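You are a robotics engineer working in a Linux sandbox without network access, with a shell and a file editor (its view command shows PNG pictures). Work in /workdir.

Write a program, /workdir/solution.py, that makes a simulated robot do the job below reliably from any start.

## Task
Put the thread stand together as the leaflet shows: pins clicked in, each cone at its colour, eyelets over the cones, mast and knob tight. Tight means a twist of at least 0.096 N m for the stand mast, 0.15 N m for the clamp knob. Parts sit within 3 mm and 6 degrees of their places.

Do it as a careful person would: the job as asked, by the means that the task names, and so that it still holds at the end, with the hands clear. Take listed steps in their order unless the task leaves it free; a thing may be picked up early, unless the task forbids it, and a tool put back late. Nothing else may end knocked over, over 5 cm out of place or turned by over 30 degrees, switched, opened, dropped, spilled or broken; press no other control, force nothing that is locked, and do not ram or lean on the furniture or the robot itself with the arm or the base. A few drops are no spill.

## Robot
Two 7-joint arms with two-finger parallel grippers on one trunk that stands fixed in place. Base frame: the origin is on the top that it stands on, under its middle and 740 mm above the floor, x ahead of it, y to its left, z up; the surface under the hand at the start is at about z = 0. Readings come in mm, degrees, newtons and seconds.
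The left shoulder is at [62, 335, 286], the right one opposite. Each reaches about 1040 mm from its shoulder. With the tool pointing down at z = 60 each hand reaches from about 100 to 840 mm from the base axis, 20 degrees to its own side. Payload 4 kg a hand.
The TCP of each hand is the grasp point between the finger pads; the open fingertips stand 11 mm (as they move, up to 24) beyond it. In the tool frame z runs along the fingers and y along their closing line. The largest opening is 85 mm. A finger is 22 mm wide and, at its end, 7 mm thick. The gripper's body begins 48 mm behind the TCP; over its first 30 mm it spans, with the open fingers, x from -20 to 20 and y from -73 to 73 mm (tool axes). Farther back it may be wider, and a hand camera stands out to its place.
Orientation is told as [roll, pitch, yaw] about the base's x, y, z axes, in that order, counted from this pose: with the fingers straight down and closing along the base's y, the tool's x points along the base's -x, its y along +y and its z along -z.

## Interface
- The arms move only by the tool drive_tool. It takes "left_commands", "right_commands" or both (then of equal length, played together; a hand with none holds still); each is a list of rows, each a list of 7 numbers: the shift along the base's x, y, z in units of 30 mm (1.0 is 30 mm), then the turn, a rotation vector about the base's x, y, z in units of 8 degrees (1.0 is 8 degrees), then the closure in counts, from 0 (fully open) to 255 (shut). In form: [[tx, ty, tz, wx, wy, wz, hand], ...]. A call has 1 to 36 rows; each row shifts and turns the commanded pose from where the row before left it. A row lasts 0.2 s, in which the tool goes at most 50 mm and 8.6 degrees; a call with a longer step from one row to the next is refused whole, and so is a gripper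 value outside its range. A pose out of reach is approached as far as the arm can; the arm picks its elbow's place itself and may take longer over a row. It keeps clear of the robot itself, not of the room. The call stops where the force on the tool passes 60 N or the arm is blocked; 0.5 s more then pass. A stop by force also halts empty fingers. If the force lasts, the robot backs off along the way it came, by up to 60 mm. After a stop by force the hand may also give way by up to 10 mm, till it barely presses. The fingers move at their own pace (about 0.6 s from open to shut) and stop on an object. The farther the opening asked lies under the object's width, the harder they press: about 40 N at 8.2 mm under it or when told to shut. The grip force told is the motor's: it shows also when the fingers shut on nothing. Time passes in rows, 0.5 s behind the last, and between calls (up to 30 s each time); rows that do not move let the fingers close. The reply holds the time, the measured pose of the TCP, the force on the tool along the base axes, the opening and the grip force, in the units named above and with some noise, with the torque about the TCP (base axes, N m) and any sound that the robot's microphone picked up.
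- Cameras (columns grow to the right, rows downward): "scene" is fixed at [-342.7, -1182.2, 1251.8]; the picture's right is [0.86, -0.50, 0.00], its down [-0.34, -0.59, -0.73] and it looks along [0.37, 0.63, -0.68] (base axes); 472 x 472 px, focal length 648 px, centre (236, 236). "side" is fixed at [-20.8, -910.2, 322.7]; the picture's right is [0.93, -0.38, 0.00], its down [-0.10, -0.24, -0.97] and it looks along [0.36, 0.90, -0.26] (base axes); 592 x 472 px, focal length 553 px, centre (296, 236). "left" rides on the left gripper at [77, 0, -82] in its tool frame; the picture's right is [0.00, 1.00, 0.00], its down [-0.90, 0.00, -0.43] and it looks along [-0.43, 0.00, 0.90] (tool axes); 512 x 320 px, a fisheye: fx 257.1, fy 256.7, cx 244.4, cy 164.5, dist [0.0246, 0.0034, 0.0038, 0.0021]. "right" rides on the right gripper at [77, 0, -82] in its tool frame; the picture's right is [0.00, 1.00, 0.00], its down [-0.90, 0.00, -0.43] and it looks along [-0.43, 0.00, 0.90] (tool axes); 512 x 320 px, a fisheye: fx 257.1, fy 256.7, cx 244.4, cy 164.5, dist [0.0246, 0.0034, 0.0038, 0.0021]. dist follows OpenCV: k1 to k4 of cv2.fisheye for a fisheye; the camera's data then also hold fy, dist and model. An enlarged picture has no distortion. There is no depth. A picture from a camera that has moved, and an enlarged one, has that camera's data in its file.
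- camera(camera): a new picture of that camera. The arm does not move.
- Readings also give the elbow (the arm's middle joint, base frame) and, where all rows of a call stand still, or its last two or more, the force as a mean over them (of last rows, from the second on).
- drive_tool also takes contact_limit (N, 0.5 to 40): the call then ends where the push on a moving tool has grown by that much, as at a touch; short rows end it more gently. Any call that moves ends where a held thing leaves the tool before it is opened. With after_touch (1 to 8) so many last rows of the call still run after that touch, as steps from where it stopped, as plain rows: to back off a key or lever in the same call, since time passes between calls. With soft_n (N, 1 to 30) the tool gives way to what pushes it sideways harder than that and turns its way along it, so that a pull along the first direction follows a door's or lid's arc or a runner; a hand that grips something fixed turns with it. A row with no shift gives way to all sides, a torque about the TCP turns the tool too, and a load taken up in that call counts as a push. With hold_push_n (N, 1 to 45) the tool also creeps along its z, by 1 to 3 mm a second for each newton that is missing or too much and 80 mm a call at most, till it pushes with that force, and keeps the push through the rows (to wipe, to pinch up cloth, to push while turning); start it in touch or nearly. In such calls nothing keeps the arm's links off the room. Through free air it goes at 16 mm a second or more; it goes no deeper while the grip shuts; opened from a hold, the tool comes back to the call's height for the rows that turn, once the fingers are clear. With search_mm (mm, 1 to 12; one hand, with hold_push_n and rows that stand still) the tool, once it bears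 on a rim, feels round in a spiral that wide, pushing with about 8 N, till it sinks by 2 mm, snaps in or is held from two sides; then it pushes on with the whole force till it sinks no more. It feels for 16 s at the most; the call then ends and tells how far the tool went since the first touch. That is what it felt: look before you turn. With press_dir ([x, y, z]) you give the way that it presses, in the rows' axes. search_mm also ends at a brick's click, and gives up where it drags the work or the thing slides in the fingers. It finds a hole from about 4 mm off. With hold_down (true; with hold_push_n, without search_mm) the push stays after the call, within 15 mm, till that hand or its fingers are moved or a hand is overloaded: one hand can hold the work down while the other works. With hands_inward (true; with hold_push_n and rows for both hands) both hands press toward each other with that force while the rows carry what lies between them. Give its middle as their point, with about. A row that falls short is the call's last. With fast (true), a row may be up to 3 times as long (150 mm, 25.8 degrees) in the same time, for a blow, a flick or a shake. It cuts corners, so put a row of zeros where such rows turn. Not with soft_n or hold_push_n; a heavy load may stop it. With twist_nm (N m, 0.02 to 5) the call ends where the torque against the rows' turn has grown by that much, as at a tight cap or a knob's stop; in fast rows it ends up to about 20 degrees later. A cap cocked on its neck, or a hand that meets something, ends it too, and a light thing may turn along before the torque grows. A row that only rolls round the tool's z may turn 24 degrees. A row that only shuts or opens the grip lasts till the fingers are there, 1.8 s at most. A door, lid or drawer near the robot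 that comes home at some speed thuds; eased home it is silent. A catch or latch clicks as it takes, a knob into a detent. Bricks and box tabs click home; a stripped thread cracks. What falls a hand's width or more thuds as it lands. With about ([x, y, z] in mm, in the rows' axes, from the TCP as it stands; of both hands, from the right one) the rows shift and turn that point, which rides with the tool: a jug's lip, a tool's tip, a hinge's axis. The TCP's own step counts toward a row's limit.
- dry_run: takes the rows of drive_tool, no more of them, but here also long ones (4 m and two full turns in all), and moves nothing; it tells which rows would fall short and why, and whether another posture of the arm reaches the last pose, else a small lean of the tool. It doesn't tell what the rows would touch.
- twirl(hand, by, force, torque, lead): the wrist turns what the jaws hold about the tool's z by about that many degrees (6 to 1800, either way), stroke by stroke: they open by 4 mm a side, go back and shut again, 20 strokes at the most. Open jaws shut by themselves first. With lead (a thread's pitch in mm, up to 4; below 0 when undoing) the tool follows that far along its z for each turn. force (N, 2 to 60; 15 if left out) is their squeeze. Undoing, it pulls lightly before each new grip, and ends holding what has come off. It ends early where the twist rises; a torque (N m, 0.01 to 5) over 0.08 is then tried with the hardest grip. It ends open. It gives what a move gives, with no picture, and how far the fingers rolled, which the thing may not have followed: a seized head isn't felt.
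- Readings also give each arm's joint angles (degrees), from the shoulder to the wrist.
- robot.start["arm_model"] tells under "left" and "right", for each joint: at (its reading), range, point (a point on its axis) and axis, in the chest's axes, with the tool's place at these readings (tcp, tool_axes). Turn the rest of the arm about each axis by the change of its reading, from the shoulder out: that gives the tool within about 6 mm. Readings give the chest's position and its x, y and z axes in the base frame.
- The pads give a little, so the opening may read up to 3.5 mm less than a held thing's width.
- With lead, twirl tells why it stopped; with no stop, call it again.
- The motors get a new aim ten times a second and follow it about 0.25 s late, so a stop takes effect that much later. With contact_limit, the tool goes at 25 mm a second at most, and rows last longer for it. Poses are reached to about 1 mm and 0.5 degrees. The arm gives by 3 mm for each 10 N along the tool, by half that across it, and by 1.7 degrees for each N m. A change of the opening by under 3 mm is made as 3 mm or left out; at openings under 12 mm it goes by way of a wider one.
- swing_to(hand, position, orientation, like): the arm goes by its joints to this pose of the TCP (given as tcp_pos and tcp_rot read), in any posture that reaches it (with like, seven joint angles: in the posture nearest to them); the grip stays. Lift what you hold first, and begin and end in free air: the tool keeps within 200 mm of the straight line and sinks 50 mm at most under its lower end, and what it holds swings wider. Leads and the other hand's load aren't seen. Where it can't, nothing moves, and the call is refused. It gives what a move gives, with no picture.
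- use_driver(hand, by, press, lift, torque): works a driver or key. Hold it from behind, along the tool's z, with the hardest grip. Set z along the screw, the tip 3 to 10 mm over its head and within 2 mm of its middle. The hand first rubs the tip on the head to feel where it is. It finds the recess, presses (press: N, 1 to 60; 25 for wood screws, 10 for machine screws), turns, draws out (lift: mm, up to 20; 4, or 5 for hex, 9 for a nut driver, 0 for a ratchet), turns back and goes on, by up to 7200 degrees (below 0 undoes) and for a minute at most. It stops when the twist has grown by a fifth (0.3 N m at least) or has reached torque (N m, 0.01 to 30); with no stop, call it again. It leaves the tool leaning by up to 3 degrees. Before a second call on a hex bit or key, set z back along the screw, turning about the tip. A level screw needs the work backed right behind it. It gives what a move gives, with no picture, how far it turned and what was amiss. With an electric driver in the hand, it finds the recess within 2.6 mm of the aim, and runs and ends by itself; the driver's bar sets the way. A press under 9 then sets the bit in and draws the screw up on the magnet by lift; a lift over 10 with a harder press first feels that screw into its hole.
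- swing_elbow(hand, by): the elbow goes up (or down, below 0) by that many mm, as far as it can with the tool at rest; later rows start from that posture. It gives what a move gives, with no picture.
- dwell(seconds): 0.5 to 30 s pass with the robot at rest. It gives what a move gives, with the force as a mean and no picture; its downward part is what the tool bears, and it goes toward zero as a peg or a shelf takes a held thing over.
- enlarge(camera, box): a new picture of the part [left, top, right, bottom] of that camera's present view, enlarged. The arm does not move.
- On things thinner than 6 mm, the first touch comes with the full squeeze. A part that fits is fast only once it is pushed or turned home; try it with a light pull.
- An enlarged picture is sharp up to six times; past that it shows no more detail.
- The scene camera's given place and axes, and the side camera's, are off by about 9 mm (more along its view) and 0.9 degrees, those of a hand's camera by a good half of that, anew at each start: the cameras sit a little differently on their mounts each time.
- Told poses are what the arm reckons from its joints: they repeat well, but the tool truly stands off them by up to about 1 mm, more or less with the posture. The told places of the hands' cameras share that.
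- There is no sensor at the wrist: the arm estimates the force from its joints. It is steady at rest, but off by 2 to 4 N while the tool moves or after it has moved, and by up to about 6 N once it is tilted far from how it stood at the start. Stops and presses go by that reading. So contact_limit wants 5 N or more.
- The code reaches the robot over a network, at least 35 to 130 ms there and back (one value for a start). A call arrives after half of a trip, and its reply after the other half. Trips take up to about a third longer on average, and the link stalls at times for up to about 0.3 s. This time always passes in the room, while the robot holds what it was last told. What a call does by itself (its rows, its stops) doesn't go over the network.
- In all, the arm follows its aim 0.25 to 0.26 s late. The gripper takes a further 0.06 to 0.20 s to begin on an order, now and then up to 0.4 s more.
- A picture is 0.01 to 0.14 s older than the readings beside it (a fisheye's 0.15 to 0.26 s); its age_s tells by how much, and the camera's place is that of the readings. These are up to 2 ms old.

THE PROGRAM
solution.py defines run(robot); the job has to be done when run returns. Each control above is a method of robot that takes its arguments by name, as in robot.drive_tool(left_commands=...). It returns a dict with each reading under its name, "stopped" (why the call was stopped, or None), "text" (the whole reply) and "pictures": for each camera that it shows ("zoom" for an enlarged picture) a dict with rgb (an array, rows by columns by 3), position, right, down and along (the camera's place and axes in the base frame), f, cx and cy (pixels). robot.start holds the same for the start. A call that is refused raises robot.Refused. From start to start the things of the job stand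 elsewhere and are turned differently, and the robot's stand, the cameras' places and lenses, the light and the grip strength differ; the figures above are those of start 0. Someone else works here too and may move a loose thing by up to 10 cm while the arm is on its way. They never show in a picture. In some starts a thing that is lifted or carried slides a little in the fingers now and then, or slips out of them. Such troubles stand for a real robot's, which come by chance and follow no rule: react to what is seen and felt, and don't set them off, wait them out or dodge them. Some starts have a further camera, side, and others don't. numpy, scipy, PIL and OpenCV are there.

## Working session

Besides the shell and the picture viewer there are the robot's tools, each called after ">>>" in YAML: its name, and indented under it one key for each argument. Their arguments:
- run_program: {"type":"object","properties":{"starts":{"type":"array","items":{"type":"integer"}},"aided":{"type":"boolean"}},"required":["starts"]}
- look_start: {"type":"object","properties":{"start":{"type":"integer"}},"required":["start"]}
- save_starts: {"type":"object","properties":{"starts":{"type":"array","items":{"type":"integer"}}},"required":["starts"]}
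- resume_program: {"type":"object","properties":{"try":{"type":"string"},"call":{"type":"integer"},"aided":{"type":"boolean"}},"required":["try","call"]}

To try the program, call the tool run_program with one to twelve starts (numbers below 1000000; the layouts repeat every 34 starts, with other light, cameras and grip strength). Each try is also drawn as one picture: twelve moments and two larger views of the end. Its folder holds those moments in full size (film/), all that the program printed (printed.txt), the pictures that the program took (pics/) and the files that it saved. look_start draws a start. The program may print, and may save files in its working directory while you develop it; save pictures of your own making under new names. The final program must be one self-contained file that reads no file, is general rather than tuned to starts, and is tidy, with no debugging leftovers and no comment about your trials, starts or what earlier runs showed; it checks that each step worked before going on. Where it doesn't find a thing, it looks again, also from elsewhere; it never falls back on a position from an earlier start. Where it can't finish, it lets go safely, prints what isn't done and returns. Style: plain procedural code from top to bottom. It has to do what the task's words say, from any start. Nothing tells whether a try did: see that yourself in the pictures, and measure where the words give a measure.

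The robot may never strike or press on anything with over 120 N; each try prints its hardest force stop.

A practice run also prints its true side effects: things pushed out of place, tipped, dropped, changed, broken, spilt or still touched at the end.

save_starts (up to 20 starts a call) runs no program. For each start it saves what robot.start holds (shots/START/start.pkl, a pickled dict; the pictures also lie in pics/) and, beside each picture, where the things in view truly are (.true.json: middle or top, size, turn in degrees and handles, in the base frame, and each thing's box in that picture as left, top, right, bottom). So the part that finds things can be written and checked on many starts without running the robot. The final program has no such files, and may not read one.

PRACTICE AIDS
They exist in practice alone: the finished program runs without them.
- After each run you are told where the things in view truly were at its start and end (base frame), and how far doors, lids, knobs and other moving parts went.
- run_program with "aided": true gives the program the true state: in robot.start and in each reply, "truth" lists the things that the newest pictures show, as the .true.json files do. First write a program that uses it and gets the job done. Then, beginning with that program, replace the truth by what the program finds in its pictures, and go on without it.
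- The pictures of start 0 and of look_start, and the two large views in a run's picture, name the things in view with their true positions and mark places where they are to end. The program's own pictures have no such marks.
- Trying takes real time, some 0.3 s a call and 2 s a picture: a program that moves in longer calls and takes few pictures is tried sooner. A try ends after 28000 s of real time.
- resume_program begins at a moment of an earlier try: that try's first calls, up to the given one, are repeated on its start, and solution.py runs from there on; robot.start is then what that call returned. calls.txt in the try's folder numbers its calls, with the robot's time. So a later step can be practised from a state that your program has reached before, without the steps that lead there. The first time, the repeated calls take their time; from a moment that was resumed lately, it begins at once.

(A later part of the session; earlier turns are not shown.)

```bash
cd /workdir && cat src/35_shapes.py src/40_calibrate.py src/45_table.py
```

```text
def base_edges():
    edges = [line([-152, y, 20], [152, y, 20], 5) for y in (-44, 72)]
    edges += [line([x, -31, 20], [x, 59, 20], 4) for x in (-165, 165)]
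    edges += [circle([x, y, 20], 13, 6, start, 90)
              for x, y, start in ((152, 59, 0), (-152, 59, 90), (-152, -31, 180), (152, -31, 270))]
    for x in SEATS:
        edges += [circle([x, 0, 20], 4.5, 32), line([x - 15, -33, 20], [x + 15, -33, 20], 2)]
        edges += [line([x + side, -34, 20], [x + side, -43, 20], 1.5) for side in (-16, 16)]
    return np.vstack(edges)


def bar_edges():
    """The guide bar's top edges, about the hub's axis."""
    edges = [circle([0, 0, 9.7], 3.4, 32), circle([0, 0, 9.7], 13, 40, -55, 290)]
    for side in (-1, 1):
        edges += [line([7 * side, -36, 9.7], [7 * side, -13, 9.7], 2),
                  line([9 * side, -37.7, 9.7], [128 * side, -37.7, 9.7], 5),
                  line([0, -47.8, 9.7], [28 * side, -47.8, 9.7], 4),
                  line([52 * side, -47.8, 9.7], [108 * side, -47.8, 9.7], 5)]
    for x in SEATS:
        edges += [circle([x, -56, 8], 8.5, 28, 120, 300), circle([x, -56, 8], 3.5, 20)]
    return np.vstack(edges)


def frame_edges(corners, spacing):
    return np.vstack([line(a, b, spacing) for a, b in zip(corners, corners[1:] + corners[:1])])


def box_points(low, high, spacing=8.0):
    steps = [np.linspace(a, b, 1 + math.ceil((b - a) / spacing)) for a, b in zip(low, high)]
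    return np.stack(np.meshgrid(*steps), axis=-1).reshape(-1, 3)


def ring(radius, height, count=12):
    return circle([0, 0, height], radius, count)[:, :3]


def turned_part(profile, rings, patches=(), tilts=()):
    """A part made by turning a profile of (radius, height) pairs about its upright axis, and the tilts it can rest at."""
    radii, heights = np.array(profile, float).T
    levels = np.linspace(heights[0], heights[-1], 2 + int(heights[-1] / 8))
    solid = [ring(r, z, 4 + 2 * int(0.35 * r)) for r, z in zip(np.interp(levels, heights, radii), levels)]
    solid += [ring(radii[-1] / 2, heights[-1], 6), ring(radii[0] / 3, 0, 6)]
    return {"round": True, "profile": profile, "rings": rings, "patches": patches, "tilts": tilts, "solid": np.vstack(solid),
            "blocks": np.array([[0, 0, 0, 0, 0, heights[-1], radii.max()]])}


def boxy_part(edges, boxes, patches):
    return {"edges": edges, "patches": patches, "tilts": (0,), "solid": np.vstack([box_points(*box) for box in boxes]),
            "blocks": np.array([[*low, *high, 0.0] for low, high in boxes])}


def leaning(points):
    """Points on the leaflet's easel, given as if it stood upright."""
    return points + 0.6 * points[:, 2:] * [0, 1, 0]


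def thread_cone(colour):
    return turned_part([(27, 0), (27.3, 8), (20.4, 92), (12.4, 98.5), (11.8, 108)], [(11.8, 108), (7.4, 108)],
                       [(colour, ring(14, 20)), (colour, ring(12, 50)), ("wood", ring(38, 0))], (0, 95, 80))


def steel(length):
    return [(material, line([0, 0, 4], [0, 0, length - 4], length / 14)[:, :3]) for material in ("grey", "dark")]


SEATS = (-120.0, -40.0, 40.0, 120.0)
COLOURS = ("red", "green", "yellow", "blue")
RACK_PINS = (0.0, 45.0, 90.0, 135.0)
RACK_MAST = 195.0
SHAPES = {
    "base": boxy_part(base_edges(), [([-165, -44, 12], [165, 72, 20]), ([-4, 52, 20], [4, 60, 34])],
                      [("white", box_points([-150, -20, 20], [150, 60, 20], 40)),
                       ("wood", frame_edges([[-177, -56, 0], [177, -56, 0], [177, 84, 0], [-177, 84, 0]], 25)[:, :3]),
                       ("coloured", np.vstack([box_points([x - 8, -38, 20], [x + 8, -38, 20]) for x in SEATS]))]),
    "leaflet": {"edges": frame_edges([[-219, 2, 3], [219, 2, 3], [219, 153, 255], [-219, 153, 255]], 8),
                "solid": np.vstack([leaning(box_points([-219, 0, 0], [219, 0, 255], 10)),
                                    box_points([-215, 20, 4], [215, 200, 4], 15), box_points([-130, 170, 0], [130, 170, 240], 20)]),
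                "patches": [("grey", leaning(box_points([-205, 0, 15], [205, 0, 15], 30))),
                            ("grey", leaning(box_points([-205, 0, 80], [205, 0, 240], 85))),
                            ("wood", box_points([-205, -12, 0], [205, -12, 0], 30)),
                            ("wood", box_points([-232, 0, 0], [-232, 60, 0], 20)),
                            ("wood", box_points([232, 0, 0], [232, 60, 0], 20))]},
    "rack": boxy_part(np.vstack([frame_edges([[-25, -20, 30], [225, -20, 30], [225, 20, 30], [-25, 20, 30]], 4)]),
                      [([-25, -20, 0], [225, 20, 30]), ([-50, -12, 0], [250, 12, 5])],
                      [("rack", box_points([-15, -11, 30], [215, 11, 30], 22)),
                       ("wood", box_points([-15, -32, 0], [215, 32, 0], 64)),
                       ("dark", np.array([[RACK_MAST, 0, 184]])), ("grey", np.array([[-37, 0, 0], [237, 0, 0]]))]),
    "bar": boxy_part(bar_edges(), [([-130, -65, 2], [130, -38, 10]), ([-13, -38, 2], [13, 13, 10])],
                     [("dark", box_points([-120, -43, 9], [120, -43, 9], 20)), ("dark", box_points([0, -30, 9], [0, 6, 9])),
                      ("wood", np.array([[x, y, 0] for x in (-90, -70, -22, 22, 70, 90) for y in (-58, -27)]))]),
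    "pad": turned_part([(28.9, 0), (28.9, 8), (27.9, 9)], [(4.5, 9)],
                       [("dark", ring(12, 9)), ("dark", ring(23, 9)), ("wood", ring(37, 0))], (0, 20)),
    "knob": turned_part([(12.8, 0), (12.8, 16.5)], [], [("dark", ring(7, 9)), ("wood", ring(21, 0))], (0, 90)),
    "insert": turned_part([(17, 0), (17, 12), (12.5, 40), (9, 44)], [(4.5, 44)],
                          [("white", ring(9, 20)), ("white", ring(6, 30)), ("wood", ring(26, 0))], (0, 99, 180)),
    "pin": turned_part([(3, 0), (4, 1), (4, 99), (3, 100)], [(3, 100)], steel(100), (90, 78)),
    "mast": turned_part([(8, 0), (8, 160), (8.35, 160.1), (8.35, 196), (8, 196.1), (8, 200), (3, 200.1), (3, 221), (2.1, 222)],
                        [(8.35, 160.1), (8.35, 196), (8, 200), (2.1, 222)], steel(200), (90, 83, 97)),
    **{colour + " cone": thread_cone(colour) for colour in COLOURS},
}
SHAPES["rack"]["bears"] = [("pin", np.array([x, 0, 6.0])) for x in RACK_PINS] + [("mast", np.array([RACK_MAST, 0, 6.0]))]
for plain in ("leaflet", "rack", "bar", "base"):
    SHAPES[plain]["plainness"] = 0.7
ON_TABLE = np.eye(6)[[0, 1]]
TURNING_ON_TABLE = np.eye(6)[[0, 1, 5]]
BASE_TOP = 20.0


def fit_mount(job, hand, pictures, base):
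    """Correct how the hand's camera sits, so that all its pictures agree on one base.

    Gives that base and the mean miss of its outline in pixels."""
    shape, sights = SHAPES["base"], []
    for picture in pictures:
        pose, share = refine_pose(job, [picture], shape, base, TURNING_ON_TABLE)
        if share < 0.8:
            along = np.r_[picture["along"], 0, 0, 0]
            for width, count in ((24.0, 13), (6.0, 9)):
                shifts, turns = np.linspace(-width, width, count), np.linspace(-width, width, 5) / 6.0
                pose = search_pose(job, [picture], shape, base if width > 6 else pose, np.vstack([TURNING_ON_TABLE, along]),
                                   [shifts, shifts, turns, 6.0 * turns])
        pose, share = refine_pose(job, [picture], shape, pose, np.eye(6), reach=4.0)
        camera = camera_of(picture, job["mount"][hand])
        points = visible_edges(picture, camera, shape, pose, ())[::4, :3]
        if share > 0.5:
            sights.append((picture, points, project(camera, out_of(pose, points))))
    if not sights:
        return base, np.inf

    def misses(values):
        pose = nudged(base, values[6:] @ TURNING_ON_TABLE)
        found = [project(camera_of(picture, values[:6]), out_of(pose, points)) - pixels for picture, points, pixels in sights]
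        return np.concatenate([np.vstack(found).ravel(), values[:6] / [3.0, 3.0, 6.0, 0.3, 0.3, 0.3]])

    fit = least_squares(misses, np.r_[job["mount"][hand], 0, 0, 0], loss="soft_l1")
    job["mount"][hand] = fit.x[:6]
    return nudged(base, fit.x[6:] @ TURNING_ON_TABLE), np.abs(fit.fun[:-6]).mean() * len(pictures) / len(sights)


def ramp(values, start, end):
    return np.clip((values - start) / (end - start), 0.0, 1.0)


def tints(picture):
    """Per pixel, compared with the wooden top: how much redder, bluer and brighter it is, as logarithms."""
    logs = np.log(cv2.GaussianBlur(picture["rgb"].astype(np.float32), (0, 0), 0.8) + 6.0)
    redder, bluer, brighter = logs[..., 0] - logs[..., 1], logs[..., 2] - logs[..., 1], logs[..., 1]
    wood = np.abs(redder - bluer - np.percentile(redder - bluer, 90)) < 0.15
    redder, bluer, brighter = (v - np.median(v[wood]) for v in (redder, bluer, brighter))
    wood = ((np.abs(redder) < 0.08) & (np.abs(bluer) < 0.08) & (brighter > -0.9)).astype(np.float32)
    total, weight = (cv2.GaussianBlur(cv2.resize(v, None, fx=0.125, fy=0.125, interpolation=cv2.INTER_AREA), (0, 0), 4.0)
                     for v in (wood * brighter, wood))
    return redder, bluer, brighter - cv2.resize(total / (weight + 1e-4), wood.shape[::-1])


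def materials(picture):
    """For each kind of surface, how much each pixel looks like it."""
    redder, bluer, brighter = tints(picture)
    maps = {"red": ramp(redder, 0.3, 0.55), "green": ramp(-redder, 0.25, 0.4) * ramp(bluer, 0.25, 0.1),
            "yellow": ramp(-bluer, 0.2, 0.35) * ramp(redder, -0.25, -0.1), "blue": ramp(bluer, 0.45, 0.6)}
    maps["coloured"] = np.max(list(maps.values()), axis=0)
    maps["grey"] = np.maximum(ramp(bluer - redder, 0.1, 0.28), ramp(brighter, -0.8, -1.2)) * (1.0 - maps["coloured"])
    maps["white"] = maps["grey"] * ramp(brighter, -0.35, -0.1)
    maps["dark"] = maps["grey"] * ramp(brighter, -0.15, -0.35)
    maps["wood"] = 1.0 - np.maximum(maps["grey"], maps["coloured"])
    size = int(0.18 * picture["f"])
    maps["shaded"] = maps["grey"] * ramp(cv2.morphologyEx(brighter, cv2.MORPH_BLACKHAT, np.ones((size, size), np.uint8)), 0.04, 0.14)
    maps["bare"] = maps["wood"] + maps["white"]
    maps["rack"] = maps["wood"] * ramp(redder - bluer - 0.3 * brighter, 0.05, 0.16)
    return maps


def table_view(job, pictures, low, high, known=np.zeros((0, 3))):
    """What the pictures show of a stretch of the table, but for the fingers and some known points, to be laid onto a grid."""
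    x, y = np.meshgrid(np.arange(low[0], high[0], CELL), np.arange(low[1], high[1], CELL), indexing="ij")
    sights = []
    for picture in pictures:
        camera = camera_of(picture, job["mount"][picture["hand"]])
        fingers = out_of(picture["tool"], np.vstack([box_points(*box, 4.0) for box in gripper_boxes(picture["opening"])]))
        clear = np.ones(picture["rgb"].shape[:2], np.float32)
        for points, margin in ((fingers, 3.5), (known, 6.0)):
            points = points[(points - camera["place"]) @ camera["axes"][:, 2] > 10.0]
            radii = margin * picture["f"] / np.linalg.norm(points - camera["place"], axis=1)
            for u, v, radius in np.c_[project(camera, points), radii].round().astype(int).tolist():
                cv2.circle(clear, (u, v), radius, 0.0, -1)
        clear[[0, -1]] = clear[:, [0, -1]] = 0.0
        sights.append({"camera": camera, "clear": clear, "maps": materials(picture), "pixels": {}})
    return {"pictures": pictures, "grid": np.stack([x, y, 0.0 * x], axis=-1), "sights": sights, "layers": {}}


def layer(view, material, height):
    """Over the grid: how far the pictures agree on the material at that height. One sight of wood shows it is empty."""
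    if (material, height) not in view["layers"]:
        seen = []
        for sight in view["sights"]:
            if height not in sight["pixels"]:
                sight["pixels"][height] = project(sight["camera"], view["grid"] + height * UP).astype(np.float32)
            maps = [sight["maps"][material], sight["maps"]["wood"], np.ones_like(sight["clear"])]
            seen.append(sample(np.dstack(maps) * sight["clear"][..., None], sight["pixels"][height]))
        like, wood, count = np.sum(seen, axis=0).transpose(2, 0, 1)
        if material in ("wood", "bare"):
            share = np.max(seen, axis=0)[..., 0]
        else:
            share = like / (0.7 * like + (0.7 if material == "rack" else 2.0) * np.abs(wood - like * (material == "rack"))
                            + 0.3 * count + 0.2)
        view["layers"][material, height] = share
    return view["layers"][material, height]


def match(view, patches, yaw):
    """Over the grid: how well a shape's patches of material are met with the shape resting there."""
    rows, columns = view["grid"].shape[:2]
    score = np.ones((rows, columns), np.float32)
    for material, points in patches:
        total = np.zeros_like(score)
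        for x, y, z in points @ turn([0, 0, yaw]).T:
            i, j = round(x / CELL), round(y / CELL)
            if abs(i) < rows and abs(j) < columns:
                moved = layer(view, material, 4 * round(z / 4))[max(i, 0):rows + min(i, 0), max(j, 0):columns + min(j, 0)]
                total[max(-i, 0):rows - max(i, 0), max(-j, 0):columns - max(j, 0)] += moved
        score *= 0.05 + total / len(points)
    return score ** (1.0 / len(patches))


def stance(shape, tilt, floor):
    """A shape's pose when it rests at a tilt with its middle over the origin, and the patches that it shows then."""
    if tilt == 0 and floor == 0:
        return upright(0, 0), shape["patches"]
    solid = shape["solid"] @ turn([0, tilt, 0]).T
    low, high = solid.min(axis=0), solid.max(axis=0)
    pose = (np.r_[-(low + high)[:2] / 2.0, floor - low[2]], turn([0, tilt, 0]))
    x, y = (high - low)[:2] / 2.0 + 9.0
    border = frame_edges([[-x, -y, floor], [x, -y, floor], [x, y, floor], [-x, y, floor]], 20)[:, :3]
    patches = [("shaded" if floor and material == "white" else material, out_of(pose, points)) for material, points in shape["patches"]]
    return pose, [patch for patch in patches if patch[0] != "wood"] + [("bare", border)]


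def floor_under(job, points):
    """The height of what a thing would rest on at the points: the base's top or the table."""
    beside = np.abs(into(job["base"]["pose"], points) - [0.0, 14.0, 0.0]) - [165.0, 58.0, np.inf]
    return BASE_TOP * (beside.max(axis=-1) < 0.0)


def free_cells(job, view, shape, taken, floor):
    """The cells of the grid at which a shape could rest on this floor, away from the points already taken."""
    grid, taken = view["grid"], taken[(taken[:, 2] > floor) & (taken[:, 2] < floor + 60.0)]
    free = (floor_under(job, grid) > 0.0 if floor else np.ones(grid.shape[:2])).astype(np.uint8)
    for i, j in np.unique(np.round((taken[:, :2] - grid[0, 0, :2]) / CELL).astype(int), axis=0).tolist():
        cv2.circle(free, (j, i), min(3, round(shape["solid"][:, 0].max() / CELL)), 0, -1)
    return free


def likely_places(view, patches, yaws, free):
    """The few poses on free cells at which the patches are best met, with their scores."""
    scores = np.array([match(view, patches, yaw) for yaw in yaws])
    best, places = scores.max(axis=0), []
    for _ in range(4):
        i, j = np.unravel_index((best * free).argmax(), best.shape)
        places.append(((view["grid"][i, j], turn([0, 0, yaws[scores[:, i, j].argmax()]])), float(best[i, j] * free[i, j])))
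        cv2.circle(free, (int(j), int(i)), 6, 0, -1)
    return [(pose, score) for pose, score in places if score > max(0.7 * places[0][1], 0.1)]


def fit_on_table(job, pictures, shape, pose, width, screens=()):
    """Seek the shape's edges within a width round a pose and fit them. Gives the pose and the share of edges met."""
    turning = "round" not in shape or abs(pose[1][2, 2]) < 0.99
    freedoms, shifts = TURNING_ON_TABLE if turning else ON_TABLE, np.linspace(-width, width, 13 if turning else 21)
    pose = search_pose(job, pictures, shape, pose, freedoms, [shifts, shifts, shifts[::2] / 3.0][:len(freedoms)], screens)
    return refine_pose(job, pictures, shape, pose, freedoms, screens, 0.3 + width / 5.0)


def fit_freely(job, pictures, shape, pose, width, screens=()):
    """The same, but where that leaves many edges unmet, the shape may also lean or lie higher."""
    level = fit_on_table(job, pictures, shape, pose, width, screens)
    free = level
    for reach in (7.0, 4.0) if level[1] < 0.8 else ():
        free = refine_pose(job, pictures, shape, free[0], np.eye(6), screens, reach)
    sunk = min(0.0, out_of(free[0], shape["solid"])[:, 2].min())
    return max(level, (shifted(free[0], -sunk * UP), 0.85 * free[1]), key=lambda entry: entry[1])


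def spot(job, view, kind, taken, fallen=False):
    """Where a thing of this kind stands or, if it may have fallen, lies. Gives the pose and how sure that is (0 to 1)."""
    shape, found = SHAPES[kind], [(None, 0.0)]
    for tilt, floor in itertools.product(shape["tilts"], (0.0, BASE_TOP)) if fallen else [(0, 0.0)]:
        resting, patches = stance(shape, tilt, floor)
        yaws = [0.0] if "round" in shape and tilt % 180 == 0 else np.arange(-180.0, 180.0, 3.0)
        for place, score in likely_places(view, patches, yaws, free_cells(job, view, shape, taken, floor)):
            for end_over_end in (0.0, 180.0) if tilt % 180 else (0.0,):
                pose = joined(place, joined(upright(0, 0, 0, end_over_end), resting))
                pose, share = (fit_freely if fallen else fit_on_table)(job, view["pictures"], shape, pose, 15.0 if "cone" in kind else 9.0)
                found.append((pose, score * share / shape.get("plainness", 1.0)))
    return max(found, key=lambda entry: entry[1])


CELL = 4.0
```

```bash
cd /workdir && cat src/50_space.py src/55_moves.py
```

```text
def pose_of(job, thing):
    """A thing's pose in the base frame. It is kept relative to what bears it: the table, the stand or a hand."""
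    if thing["on"] in HANDS:
        return joined(tool_pose(job, thing["on"]), thing["pose"])
    if thing["on"] == "stand":
        return joined(job["base"]["pose"], thing["pose"])
    return thing["pose"]


def seated(job, seat=None):
    """What is on the stand, or at one of its seats."""
    return [thing for thing in job["things"] if thing["on"] == "stand"
            and (seat is None or np.linalg.norm(thing["pose"][0][:2] - seat[:2]) < 10.0)]


def held_by(job, hand):
    return next((thing for thing in job["things"] if thing["on"] == hand), None)


def other(hand):
    return HANDS[hand == "left"]


def tube(start, end, radius):
    """Points on the skin of a rod."""
    axis = line(start, end, 20.0)
    across = np.linalg.svd(axis[:1, 3:])[2][1:]
    return (axis[:, None, :3] + ring(radius, 0, 4 + int(radius / 4))[:, :2] @ across).reshape(-1, 3)


def trunk_points(job):
    """The robot's own post and the columns of its arms."""
    parts = [tube([0, 0, 0], [0, 0, 75], 52), box_points([-105, -35, 75], [85, 35, 110], 12), tube([15, 0, 110], [-215, 0, 900], 26)]
    return np.vstack(parts + [tube(shoulder * [1, 1, 0], shoulder + 50 * UP, 48) for shoulder in job["shoulder"].values()])


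def arm_points(job, hand, pose, elbow):
    wrist = pose[0] - WRIST * pose[1][:, 2]
    corners = np.vstack([box_points(block[:3], block[3:6], 25) for block in hand_blocks(85.0)])
    return np.vstack([out_of(pose, corners), tube(pose[0] - 75 * pose[1][:, 2], wrist, 44),
                      tube(wrist, elbow, 46), tube(elbow, job["shoulder"][hand], 48)])


def obstacles(job, without=(), arm=None):
    """Points of all that stands about, but for some things, and with an arm where it is now."""
    parts = [out_of(pose_of(job, thing), SHAPES[thing["kind"]]["solid"]) for thing in job["things"]
             if thing["on"] in ("table", "rack", "stand") and not any(thing is left_out for left_out in without)]
    if arm:
        parts.append(arm_points(job, arm, tool_pose(job, arm), np.array(job["now"][arm + "_elbow"])))
    return np.vstack(parts + [trunk_points(job)])


def hand_blocks(opening):
    """The hand in the tool's frame, one block a row: low corner, high corner and a radius added round the z axis."""
    behind = [[-54, -16, -118, -30, 16, -82, 0], [0, 0, -140, 0, 0, -75, 38], [40, -14, -116, 101, 14, -80, 0],
              [0, -46, -163, 81, 46, -139, 0], [0, 0, -355, 0, 0, -139, 45]]
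    return np.vstack([np.pad(gripper_boxes(opening).reshape(-1, 6), [(0, 0), (0, 1)]), behind])


def gap_to_blocks(blocks, points):
    """The least distance from the points to the blocks, up to 60 mm."""
    low, high = (blocks[:, :3] - blocks[:, 6:]).min(axis=0), (blocks[:, 3:6] + blocks[:, 6:]).max(axis=0)
    points = points[((points > low - 60.0) & (points < high + 60.0)).all(axis=1)][:, None]
    beyond = np.maximum(np.maximum(blocks[:, :3] - points, points - blocks[:, 3:6]), 0.0)
    aside = np.maximum(np.hypot(beyond[..., 0], beyond[..., 1]) - blocks[:, 6], 0.0)
    return float(np.hypot(aside, beyond[..., 2]).min(initial=60.0))


def clearance(job, pose, opening, points, load=None, floor=0.0):
    """How far the hand and its load keep from the points, the walls and (but for the fingertips) the floor under them."""
    blocks = hand_blocks(opening)
    gap = gap_to_blocks(blocks, into(pose, points))
    if load:
        gap = min(gap, gap_to_blocks(SHAPES[load["kind"]]["blocks"], into(joined(pose, load["pose"]), points)))
    for normal, level in [(-UP, -floor), *job["walls"]]:
        way = normal @ pose[1]
        far = np.maximum(blocks[2:, :3] * way, blocks[2:, 3:6] * way).sum(axis=1) + blocks[2:, 6] * math.hypot(*way[:2])
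        gap = min(gap, level - normal @ pose[0] - far.max())
    return gap


def posture(job, hand, pose):
    """The arm with its elbow on top: its joint angles, the elbow's place, and the slack (mm) to the limits of its reach."""
    shoulder = job["shoulder"][hand]
    span = pose[0] - WRIST * pose[1][:, 2] - shoulder
    reach, radius, bearing = np.linalg.norm(span), math.hypot(*span[:2]), heading(span)
    lift, fold = np.degrees(np.arccos(np.clip([(UPPER_ARM ** 2 + reach ** 2 - FOREARM ** 2) / (2 * UPPER_ARM * reach),
                                               (reach ** 2 - UPPER_ARM ** 2 - FOREARM ** 2) / (2 * UPPER_ARM * FOREARM)], -1, 1)))
    lean = heading([span[2], radius]) - lift
    hand_axes = (turn([0, 0, bearing]) @ turn([0, lean + fold, 0])).T @ pose[1]
    swivel = (heading(hand_axes[:, 2] + [1e-3, 0, 0]) + 90.0) % 180.0 - 90.0
    hand_axes = turn([0, 0, -swivel]) @ hand_axes
    bend = heading(hand_axes[[2, 0], 2])
    roll = wrap(heading((turn([0, -bend, 0]) @ hand_axes)[:, 0]) + 180.0)
    slack = min(reach - 252.0, 715.0 - reach, radius - 150.0, 3 * min(110.0 - abs(bend), 145.0 - abs(roll), 150.0 - abs(bearing)))
    elbow = shoulder + UPPER_ARM * (turn([0, 0, bearing]) @ turn([0, lean, 0]))[:, 2]
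    return np.array([-bearing, lean, 0.0, fold, swivel, bend, roll]), elbow, slack


def polar(job, hand, pose):
    """A tool pose as the arm's column sees it: the wrist's bearing, radius and height, then twist, pitch and roll."""
    wrist = pose[0] - WRIST * pose[1][:, 2]
    away = wrist - job["shoulder"][hand]
    yaw, pitch, roll = tool_angles(pose[1])
    return np.array([heading(away), math.hypot(*away[:2]), wrist[2], wrap(yaw - heading(away) - 180.0), pitch, roll])


def from_polar(job, hand, bearing, radius, height, twist=0.0, pitch=0.0, roll=0.0):
    axes = tool_axes(bearing + 180.0 + twist, pitch, roll)
    x, y = job["shoulder"][hand][:2] + radius * turn([0, 0, bearing])[:2, 0]
    return np.array([x, y, height]) + WRIST * axes[:, 2], axes


def arcs(job, hand, stops):
    """Poses a row apart through some polar stops: round the arm's column and never through the wrist's end stop."""
    poses = []
    for a, b in zip(stops, stops[1:]):
        span = np.abs(b - a)
        shift = np.linalg.norm([span[0] * (max(a[1], b[1]) + 100.0) / 57.3, span[1], span[2]]) + 2.0 * span[4]
        count = math.ceil(max(shift / 38.0, (abs(b[0] + b[3] - a[0] - a[3]) + span[4] + span[5]) / 7.8) - 1e-3)
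        poses += [from_polar(job, hand, *(a + (b - a) * k / count)) for k in range(1, count + 1)]
    return poses


def routes(job, hand, goal):
    """Ways to the goal: first the lowest that keep well clear of everything, then those that barely do."""
    start, load = aimed_pose(job, hand), held_by(job, hand)
    points, opening = obstacles(job, arm=other(hand)), job["now"][hand + "_opening"]
    a, b = polar(job, hand, start), polar(job, hand, goal)
    wanted = min(32.0, *(clearance(job, pose, opening, points, load) for pose in (start, goal))) - 2.0
    tightest = min(0.0, posture(job, hand, start)[2], posture(job, hand, goal)[2]) - 4.0
    narrow = []
    for height in [None, *np.arange(min(a[2], b[2]), 900.0, 35.0)]:
        for radius in [None] if height is None else [None, 330.0, 470.0]:
            stops = [a, b]
            if height is not None:
                widest = np.interp(height, [300.0, 500.0, 600.0, 700.0, 800.0, 900.0], [710.0, 660.0, 570.0, 470.0, 340.0, 160.0])
                tops = [np.r_[stop[0], min(stop[1], widest), height, stop[3:]] for stop in (a, b)]
                middles = [np.r_[top[0], min(radius, widest), top[2:]] for top in tops] if radius else []
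                stops = [a, tops[0], *middles, tops[1], b]
            poses, gap = arcs(job, hand, stops) or [goal], 60.0
            for pose in poses:
                gap = min(gap, clearance(job, pose, opening, points, load) if posture(job, hand, pose)[2] > tightest else -99.0)
                if gap < min(wanted, 6.0):
                    break
            if gap >= wanted:
                yield poses
            elif gap >= min(wanted, 6.0):
                narrow.append((gap, poses))
    yield from (poses for _, poses in sorted(narrow, key=lambda entry: -entry[0]))


def strain(job, hand, poses, opening, points, floor=0.0, limit=np.inf):
    """A cost for working at these poses: low where the arm is at ease and the hand has room, endless where it cannot."""
    postures = [posture(job, hand, pose) for pose in poses]
    if min(slack for _, _, slack in postures) < 0.0:
        return np.inf
    across = np.sign(job["shoulder"][hand][1])
    cost = max((joints[6] / 45.0) ** 2 + (joints[4] / 20.0) ** 2 + ((joints[3] - 95.0) / 30.0) ** 4
               + (max(across * joints[0] - 55.0, 0.0) / 5.0) ** 2 for joints, _, _ in postures)
    for place, axes in job["shunned"][hand]:
        cost += max((np.linalg.norm(pose[0] - place) < 80.0) * (12.0 + 25.0 * (np.sum(pose[1] * axes) > 2.6)) for pose in poses)
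    gap = 25.0
    for pose in poses:
        if cost + (25.0 - gap) ** 2 / 6.0 >= limit or gap < 3.0:
            break
        gap = min(gap, clearance(job, pose, opening, points, floor=floor))
    return cost + (25.0 - gap) ** 2 / 6.0 if gap >= 3.0 else np.inf


def easiest(job, hand, options, opening, points, floor=0.0, limit=np.inf):
    """Of some lists of poses, the one with the least strain (None if none stays under the limit), and that strain."""
    best = (None, limit)
    for poses in sorted(options, key=lambda poses: abs(polar(job, hand, poses[0])[3])):
        cost = strain(job, hand, poses, opening, points, floor, best[1])
        best = (poses, cost) if cost < best[1] else best
    return best


def check_hold(job, hand, reply):
    """Notice when what the hand held has gone."""
    thing = held_by(job, hand)
    if thing is None:
        return
    pose = pose_of(job, thing)
    if "left the tool" in (reply["stopped"] or ""):
        reply = drive(job, hand, [], still=4)
    if reply[hand + "_opening"] < 3.0 or reply[hand + "_gripper_force"] < 0.7:
        thing.update(pose=pose, on=None)
        raise Mishap(f"the {thing['kind']} slipped out of the {hand} hand")


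def lead(job, hand, poses, **options):
    """Drive and check that it went through. Tells whether it ended early at a touch, where one was allowed."""
    reply = drive(job, hand, poses, **options)
    check_hold(job, hand, reply)
    if "contact_limit" in options:
        return bool(reply["stopped"])
    miss = relative(poses[-1], tool_pose(job, hand))
    if reply["stopped"] or max(np.linalg.norm(miss[0]), 100.0 * np.linalg.norm(miss[1] - np.eye(3))) > 6.0:
        job["shunned"][hand].append(poses[-1])
        raise Mishap(f"the {hand} hand did not get there: {reply['stopped'] or 'it fell short'}")
    return False


def nudge(job, hand, shift, **options):
    return lead(job, hand, [shifted(aimed_pose(job, hand), shift)], **options)


def travel(job, hand, goal):
    """Go to a pose by a clear way, straight up first from a tight spot, and come to rest."""
    job["aim"][hand] = None
    start, points = tool_pose(job, hand), obstacles(job, arm=other(hand))
    rises = [rise for rise in np.arange(0.0, 161.0, 20.0) if rise == 0.0 or posture(job, hand, shifted(start, rise * UP))[2] > -10.0]
    gaps = [min(12.0, clearance(job, shifted(start, rise * UP), job["now"][hand + "_opening"], points, held_by(job, hand))) for rise in rises]
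    if max(gaps) > gaps[0]:
        nudge(job, hand, rises[int(np.argmax(gaps))] * UP, step=10.0)
    poses = next((poses for poses in itertools.islice(routes(job, hand, goal), 8) if within_reach(job, hand, poses)), None)
    if poses is None:
        job["shunned"][hand].append(goal)
        raise Mishap(f"the {hand} hand has no clear way")
    lead(job, hand, poses, still=REST)


def settle(job, hand, pose, point=np.zeros(3)):
    """Correct the tool, which is near the pose, till a point in its frame is where that pose puts it."""
    for _ in range(4):
        miss = out_of(tool_pose(job, hand), point) - out_of(pose, point)
        if np.linalg.norm(miss * [1.0, 1.0, 0.5]) < 0.35:
            return
        job["aim"][hand] = shifted(pose, miss)
        lead(job, hand, [pose], still=2)


def ease_arm(job, hand):
    """Bring an elbow that has wandered aside back on top, high above the table."""
    if abs(job["now"][hand + "_joint angles"][2]) > 28.0 and not held_by(job, hand):
        bearing = np.clip(polar(job, hand, aimed_pose(job, hand))[0], -20.0, 20.0)
        pose = from_polar(job, hand, bearing, 340.0, 740.0)
        make_room(job, hand, [pose])
        travel(job, hand, pose)
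        joints = posture(job, hand, pose)[0] * job["mirror"][hand]
        call(job, "swing_to", hand=hand, position=pose[0].tolist(), orientation=list(tool_angles(pose[1])[::-1]), like=joints.tolist())
        job["aim"][hand] = None


def make_room(job, hand, poses):
    """Park the other hand where it is well clear of this arm at these poses."""
    idle, here = other(hand), tool_pose(job, other(hand))
    busy = cKDTree(np.vstack([arm_points(job, hand, pose, posture(job, hand, pose)[1]) for pose in poses]))
    outward = np.sign(job["shoulder"][idle][1])
    parks = [from_polar(job, idle, outward * bearing, 290.0, 780.0) for bearing in (10.0, 35.0, 60.0, 85.0, 0.0)]
    parks = [pose for pose in parks if clearance(job, pose, 85.0, obstacles(job, arm=hand)) > 25.0]
    arms = [arm_points(job, idle, pose, posture(job, idle, pose)[1]) for pose in parks]
    *crowding, now = (np.exp(-busy.query(points)[0] / 40.0).sum()
                      for points in arms + [arm_points(job, idle, here, np.array(job["now"][idle + "_elbow"]))])
    if parks and (here[0][2] < 400.0 or outward * polar(job, idle, here)[0] < -2.0 or now > 1.1 * min(crowding) + 0.6):
        travel(job, idle, next(pose for pose, crowd in zip(parks, crowding) if crowd < 1.05 * min(crowding) + 0.3))


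REST = 4
```

```bash
cd /workdir && cat src/60_search.py src/65_grip.py
```

```text
def screens_for(job, thing):
    """The turned parts near a thing that may hide some of it, and the wood round the foot of what stands in the rack."""
    place = pose_of(job, thing)[0]
    screens = [(SHAPES[near["kind"]], pose_of(job, near)) for near in job["things"]
               if near is not thing and near["on"] and "round" in SHAPES[near["kind"]]
               and np.linalg.norm((pose_of(job, near)[0] - place)[:2]) < 250.0]
    return screens + [(RACK_WOOD, upright(*place[:2]))] * (thing["on"] == "rack")


def raise_hands(job):
    """Lift both hands, untwist the wrists and bring each in front of its own column."""
    for hand in HANDS:
        place, axes = tool_pose(job, hand)
        drive(job, hand, [(np.r_[place[:2], max(place[2], 430.0)], axes)])
    for hand in HANDS:
        place, axes = aimed_pose(job, hand)
        roll = (job["now"][hand + "_joint angles"] * job["mirror"][hand])[6]
        drive(job, hand, [(place, turn([0, 0, roll * k / 4]) @ axes) for k in (1, 2, 3)])
        drive(job, hand, arcs(job, hand, [polar(job, hand, aimed_pose(job, hand)), np.array([0.0, 300.0, 780.0, 0, 0, 0])]))


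def empty_hands(job):
    """The hands that hold nothing, with their fingers set to open wide on the next move."""
    hands = [hand for hand in HANDS if not held_by(job, hand)]
    job["closure"].update(dict.fromkeys(hands, 0.0))
    return hands


def overview(job, variant):
    """Pictures of the whole table from high above; each variant is taken from other places."""
    swing, twist = ((0.0, 0.0), (-14.0, 65.0), (-28.0, -65.0))[variant % 3]
    pictures = []
    for hand in empty_hands(job):
        ease_arm(job, hand)
        outward = np.sign(job["shoulder"][hand][1])
        poses = [from_polar(job, hand, outward * (bearing + swing), radius, 735.0, twist, pitch if variant % 3 == 0 else 0.0)
                 for bearing, radius, pitch in ((0, 300, 0), (0, 435, 20), (-28, 462, 20), (-55, 352, 0))]
        if variant % 3:
            poses = [from_polar(job, hand, outward * 25.0, 290.0, 700.0, twist)] + poses
        make_room(job, hand, poses)
        for pose in poses:
            if clearance(job, pose, 85.0, obstacles(job)) > 20.0:
                with contextlib.suppress(Mishap):
                    travel(job, hand, pose)
                    pictures.append(take_picture(job, hand))
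    return pictures


def take_stock(job, view, things, least=0.55):
    """Seek the things in a view of the table. Those that are found stand on the table from then on."""
    for thing in things:
        thing["on"] = None
    for thing in things:
        pose, sure = spot(job, view, thing["kind"], obstacles(job))
        if sure > least:
            thing.update(pose=pose, on="table")


def table_walls(view):
    """The far edges of the table, beyond which there may be walls, as outward normals and distances."""
    wood = cv2.morphologyEx((layer(view, "wood", 0) > 0.7).astype(np.uint8), cv2.MORPH_OPEN, np.ones((7, 7), np.uint8))
    _, labels, sizes, _ = cv2.connectedComponentsWithStats(wood)
    top = view["grid"][labels == 1 + sizes[1:, cv2.CC_STAT_AREA].argmax()]
    slant = cv2.minAreaRect(top[:, :2].astype(np.float32))[2]
    walls = [(normal, (top @ normal).max()) for normal in (turn([0, 0, slant + 90 * k])[:, 0] for k in range(4))]
    return [(normal, level + 10.0) for normal, level in walls if level > 300.0 and normal[0] > -0.5]


def calibrate(job, hand):
    """Look at the base from many sides, near and far, to learn how this hand's camera sits."""
    base, pictures = job["base"], []
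    middle, along = out_of(base["pose"], np.array([0, 14, 20.0])), base["pose"][1][:, 0]
    bearing = heading(middle - job["shoulder"][hand])
    views = [(middle + offset * along, tool_axes(bearing + 180.0 + twist, pitch), distance) for offset, twist, distance, pitch in (
        (0, 0, 300, 0), (70, -80, 260, 0), (-70, -80, 160, 0), (0, 0, 150, 0), (0, 0, 200, -22), (70, 80, 160, 0), (-70, 80, 260, 0), (0, 0, 280, 15))]
    views = [(aim, (aim - distance * axes[:, 2], axes)) for aim, axes, distance in views]
    views = [(aim, pose) for aim, pose in views if posture(job, hand, pose)[2] > 0.0 and clearance(job, pose, 85.0, obstacles(job)) > 30.0]
    if len(views) < 3:
        raise Mishap(f"the {hand} hand cannot get a good look at the base")
    make_room(job, hand, [pose for _, pose in views])
    for aim, pose in views:
        travel(job, hand, pose)
        pictures.append(take_picture(job, hand, aim + np.outer([-60, 60], along), 70))
    pose = base["pose"]
    for count in (1, 3, len(pictures)):
        pose, miss = fit_mount(job, hand, pictures[:count], pose)
    if miss > 1.5:
        raise Mishap(f"the {hand} camera's pictures of the base do not agree")
    base["pose"] = pose


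def mark_colours(view, base):
    """The colours of the base's marks, in the order of its seats."""
    cells = [(out_of(base, box_points([x - 8, -38.5, BASE_TOP], [x + 8, -38.5, BASE_TOP], 4.0)) - view["grid"][0, 0]) / CELL for x in SEATS]
    return max(itertools.permutations(COLOURS), key=lambda colours: sum(
        sample(layer(view, colour, BASE_TOP), mark[None, :, 1::-1]).mean() for colour, mark in zip(colours, cells)))


def survey(job, variant):
    """Calibrate both cameras and find everything on the table."""
    pictures = overview(job, variant)
    fixtures = [thing for thing in job["things"] if thing["kind"] in ("base", "leaflet", "rack")]
    view = table_view(job, pictures, *TABLE_REACH)
    job["walls"] = table_walls(view)
    take_stock(job, view, fixtures, 0.1)
    if job["base"]["on"] is None:
        raise Mishap("the base is not to be seen")
    for hand in HANDS[::-1]:
        calibrate(job, hand)
    view = table_view(job, pictures, *TABLE_REACH)
    job["walls"] = table_walls(view)
    take_stock(job, view, [thing for thing in job["things"] if thing["kind"] not in ("pin", "mast")])
    if any(thing["on"] is None for thing in fixtures):
        raise Mishap("the base, the rack or the leaflet is not to be seen")
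    job["colours"] = mark_colours(view, job["base"]["pose"])
    racked = [thing for thing in job["things"] if thing["kind"] in ("pin", "mast")]
    for thing, x in zip(racked, (*RACK_PINS, RACK_MAST)):
        home = joined(fixtures[2]["pose"], upright(x, 0, 6))
        thing.update(pose=home, home=home, on="rack")


def look_round(job, point, reach):
    """A view of the table within some reach of a point, from up to three sides, with all that is known left out of it."""
    point, points, tours = point * [1.0, 1.0, 0.0], obstacles(job), []
    for hand in empty_hands(job):
        bearing, tour = heading(point - job["shoulder"][hand]), []
        for twist in (-95.0, 0.0, 95.0):
            turns = [turn([0, 0, bearing]) @ turn([0, -lean, 0]) @ tool_axes(180.0 + twist) for lean in (0.0, -15.0, 15.0, -30.0, 30.0)]
            options = [[(point + axes @ [aside, 0.0, -distance], axes)] for axes in turns for distance, aside in ((230, 50), (320, 60), (270, 0))]
            tour.append(easiest(job, hand, options, 85.0, points, limit=100.0))
        tours.append((sum(cost for _, cost in tour), hand, [poses[0] for poses, _ in tour if poses]))
    pictures = []
    for _, hand, poses in sorted(tours, key=lambda tour: tour[0]):
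        for pose in poses if len(pictures) < 2 else []:
            with contextlib.suppress(Mishap):
                ease_arm(job, hand)
                make_room(job, hand, poses)
                travel(job, hand, pose)
                pictures.append(take_picture(job, hand, point + 15.0 * UP, reach))
    return table_view(job, pictures, point - reach, point + reach, obstacles(job, [job["base"]])) if pictures else None


def middle_of(kind, pose):
    solid = out_of(pose, SHAPES[kind]["solid"])
    return (solid.min(axis=0) + solid.max(axis=0)) / 2.0


def seek_near(job, thing, point, seat):
    """Seek a thing round a point: in its hole of the rack, at its seat, or however it came to rest. Tells whether it was found."""
    kind, size = thing["kind"], np.ptp(SHAPES[thing["kind"]]["solid"], axis=0).max() / 2.0
    guesses = [(thing["home"], "rack")] if "home" in thing else []
    guesses += [] if seat is None else [(joined(job["base"]["pose"], upright(*seat)), "stand")]
    for reach, least in ((150.0 + size, 0.85), (50.0 + size, 0.5)):
        view = look_round(job, point, reach)
        if view is None:
            return False
        for pose, on in guesses:
            thing.update(pose=pose, on=None)
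            screens = screens_for(job, thing) + [(RACK_WOOD, upright(*pose[0][:2]))] * (on == "rack")
            found, share = fit_freely(job, view["pictures"], SHAPES[kind], pose, 4.0, screens)
            if np.linalg.norm((pose[0] - point)[:2]) < 150.0 and share > 0.55 and np.linalg.norm(found[0] - pose[0]) < 8.0:
                thing.update(pose=pose if on == "rack" else upright(*seat), on=on)
                return True
        pose, sure = spot(job, view, kind, obstacles(job), kind != "base")
        thing["pose"] = pose if sure > 0.25 else upright(*point)
        if sure > least and (least < 0.8 or pose[1][2, 2] > 0.999):
            thing["on"] = "table"
            return True
        if sure <= 0.25:
            return False
        point, guesses = middle_of(kind, pose), []
    return False


def find_again(job, thing, seat=None):
    """Seek a thing that is not where it was: round its last place first, then all over the table from new places."""
    if thing["pose"] is not None and seek_near(job, thing, middle_of(thing["kind"], thing["pose"]), seat):
        return
    for _ in range(2):
        job["overviews"] += 1
        view = table_view(job, overview(job, job["overviews"]), *TABLE_REACH, obstacles(job, [job["base"]]))
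        taken = obstacles(job)
        for _ in range(2):
            pose, sure = spot(job, view, thing["kind"], taken, thing["pose"] is not None and thing["kind"] != "base")
            if sure < 0.25:
                break
            if seek_near(job, thing, middle_of(thing["kind"], pose), None):
                return
            taken = np.vstack([taken, out_of(pose, SHAPES[thing["kind"]]["solid"])])
    raise Mishap(f"the {thing['kind']} is not to be found")


def look_at(job, hand, thing, width, least):
    """Fit a resting thing in an enlarged picture. It counts as lost if too little of it is there."""
    shape, screens = SHAPES[thing["kind"]], screens_for(job, thing)
    picture = take_picture(job, hand, out_of(thing["pose"], shape["solid"]), width + 4.0)
    pose, share = fit_on_table(job, [picture], shape, thing["pose"], width, screens)
    if share < least:
        thing["on"] = None
        raise Mishap(f"the {thing['kind']} is not where it was")
    if thing is job["base"] and share > 0.7:
        pose, _ = refine_pose(job, [picture], shape, pose, np.eye(6)[[0, 1, 2, 5]], screens, 1.5)
    thing["pose"] = pose


def find_ring(job, hand, centre, radius, width):
    """The middle of a level ring-shaped edge near a point, or None."""
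    picture = take_picture(job, hand, centre, radius + width + 8.0)
    pose, share = fit_on_table(job, [picture], {"edges": circle([0, 0, 0], radius, 40), "round": True}, upright(*centre), width)
    return pose[0] if share > 0.6 else None


def confirm(job, hand, thing):
    """Check that a thing is at its seat. Gives its pose as seen, in the stand's frame."""
    shape, pose = SHAPES[thing["kind"]], pose_of(job, thing)
    picture = take_picture(job, hand, out_of(pose, shape["solid"]), 12.0)
    seen, share = fit_freely(job, [picture], shape, pose, 3.0, screens_for(job, thing))
    if share < 0.5:
        thing.update(pose=pose, on=None)
        raise Mishap(f"the {thing['kind']} is not to be seen at its seat")
    return relative(job["base"]["pose"], seen)


TABLE_REACH = ((-200.0, -720.0), (940.0, 720.0))
RACK_WOOD = {"profile": [(20, 0), (20, 32)]}


def fit_held(job, picture, kind, grip):
    """How a thing sits in the hand, also after sliding or tipping in the fingers, and the share of its edges met.

    Of two fits that meet as many edges, the one nearer to how it sat before is believed."""
    tool, shape = picture["tool"], SHAPES[kind]
    was = joined(tool, grip)
    squash = tool[1] @ np.diag([1.0, min(1.0, (picture["opening"] - 1.4) / 57.8) if kind == "pad" else 1.0, 1.0]) @ tool[1].T
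    was, pinch = (was[0], squash @ was[1]), out_of(tool, np.array([0.0, 0.0, 12.0]))
    across, aside, down = np.pad([np.cross(UP, tool[1][:, 1]), tool[1][:, 1], -UP], [(0, 0), (0, 3)])
    tips = [] if kind == "knob" else [about(axis, pinch, was) for axis in (tool[1][:, 1], np.cross(was[1][:, 2], tool[1][:, 1]))]
    swing, count = (2.4, 7) if kind not in ("bar", "pad") and was[1][2, 2] > 0.9 else (30.0, 31)
    sought = np.array([aside, down, across, *tips[:1]])
    grids = [np.linspace(-2.0, 2.0, 9), np.linspace(-2.0, 2.0, 7), [-2.0, 0.0, 2.0], np.linspace(-swing, swing, count)]
    best = (was, 0.0, -1.0)
    for slide in (None, *np.arange(0.0, 37.0, 4.0), -4.0, -8.0):
        pose = was if slide is None else search_pose(job, [picture], shape, nudged(was, slide * down), sought, grids[:len(sought)])
        for freedoms in ([aside, down, *tips], [across, aside, down, *tips], [across, aside, down, *tips]):
            pose, share = refine_pose(job, [picture], shape, pose, np.array(freedoms), reach=1.5)
            strayed = (out_of(pose, into(was, pinch)) - pinch) @ across[:3]
            tipped = np.degrees(np.linalg.norm(pose[1][:, 2] - was[1][:, 2])) / swing
            belief = share + 0.04 * (across is freedoms[0]) - 0.008 * strayed ** 2 - 0.15 * tipped ** 2 - 0.04 * bool(slide)
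            best = max(best, (pose, share, belief), key=lambda entry: entry[2])
        if best[1] > 0.87:
            break
    axes = Rotation.from_matrix(np.linalg.inv(squash) @ best[0][1]).as_matrix()
    return relative(tool, (best[0][0], axes)), best[1]


def measure_grip(job, hand):
    """Look how the held thing sits in the hand now."""
    thing = held_by(job, hand)
    solid = out_of(pose_of(job, thing), SHAPES[thing["kind"]]["solid"])
    picture = take_picture(job, hand, np.vstack([solid, solid - 20.0 * UP]), 8.0)
    grip, share = fit_held(job, picture, thing["kind"], thing["pose"])
    if share > 0.55:
        thing["pose"] = grip
```

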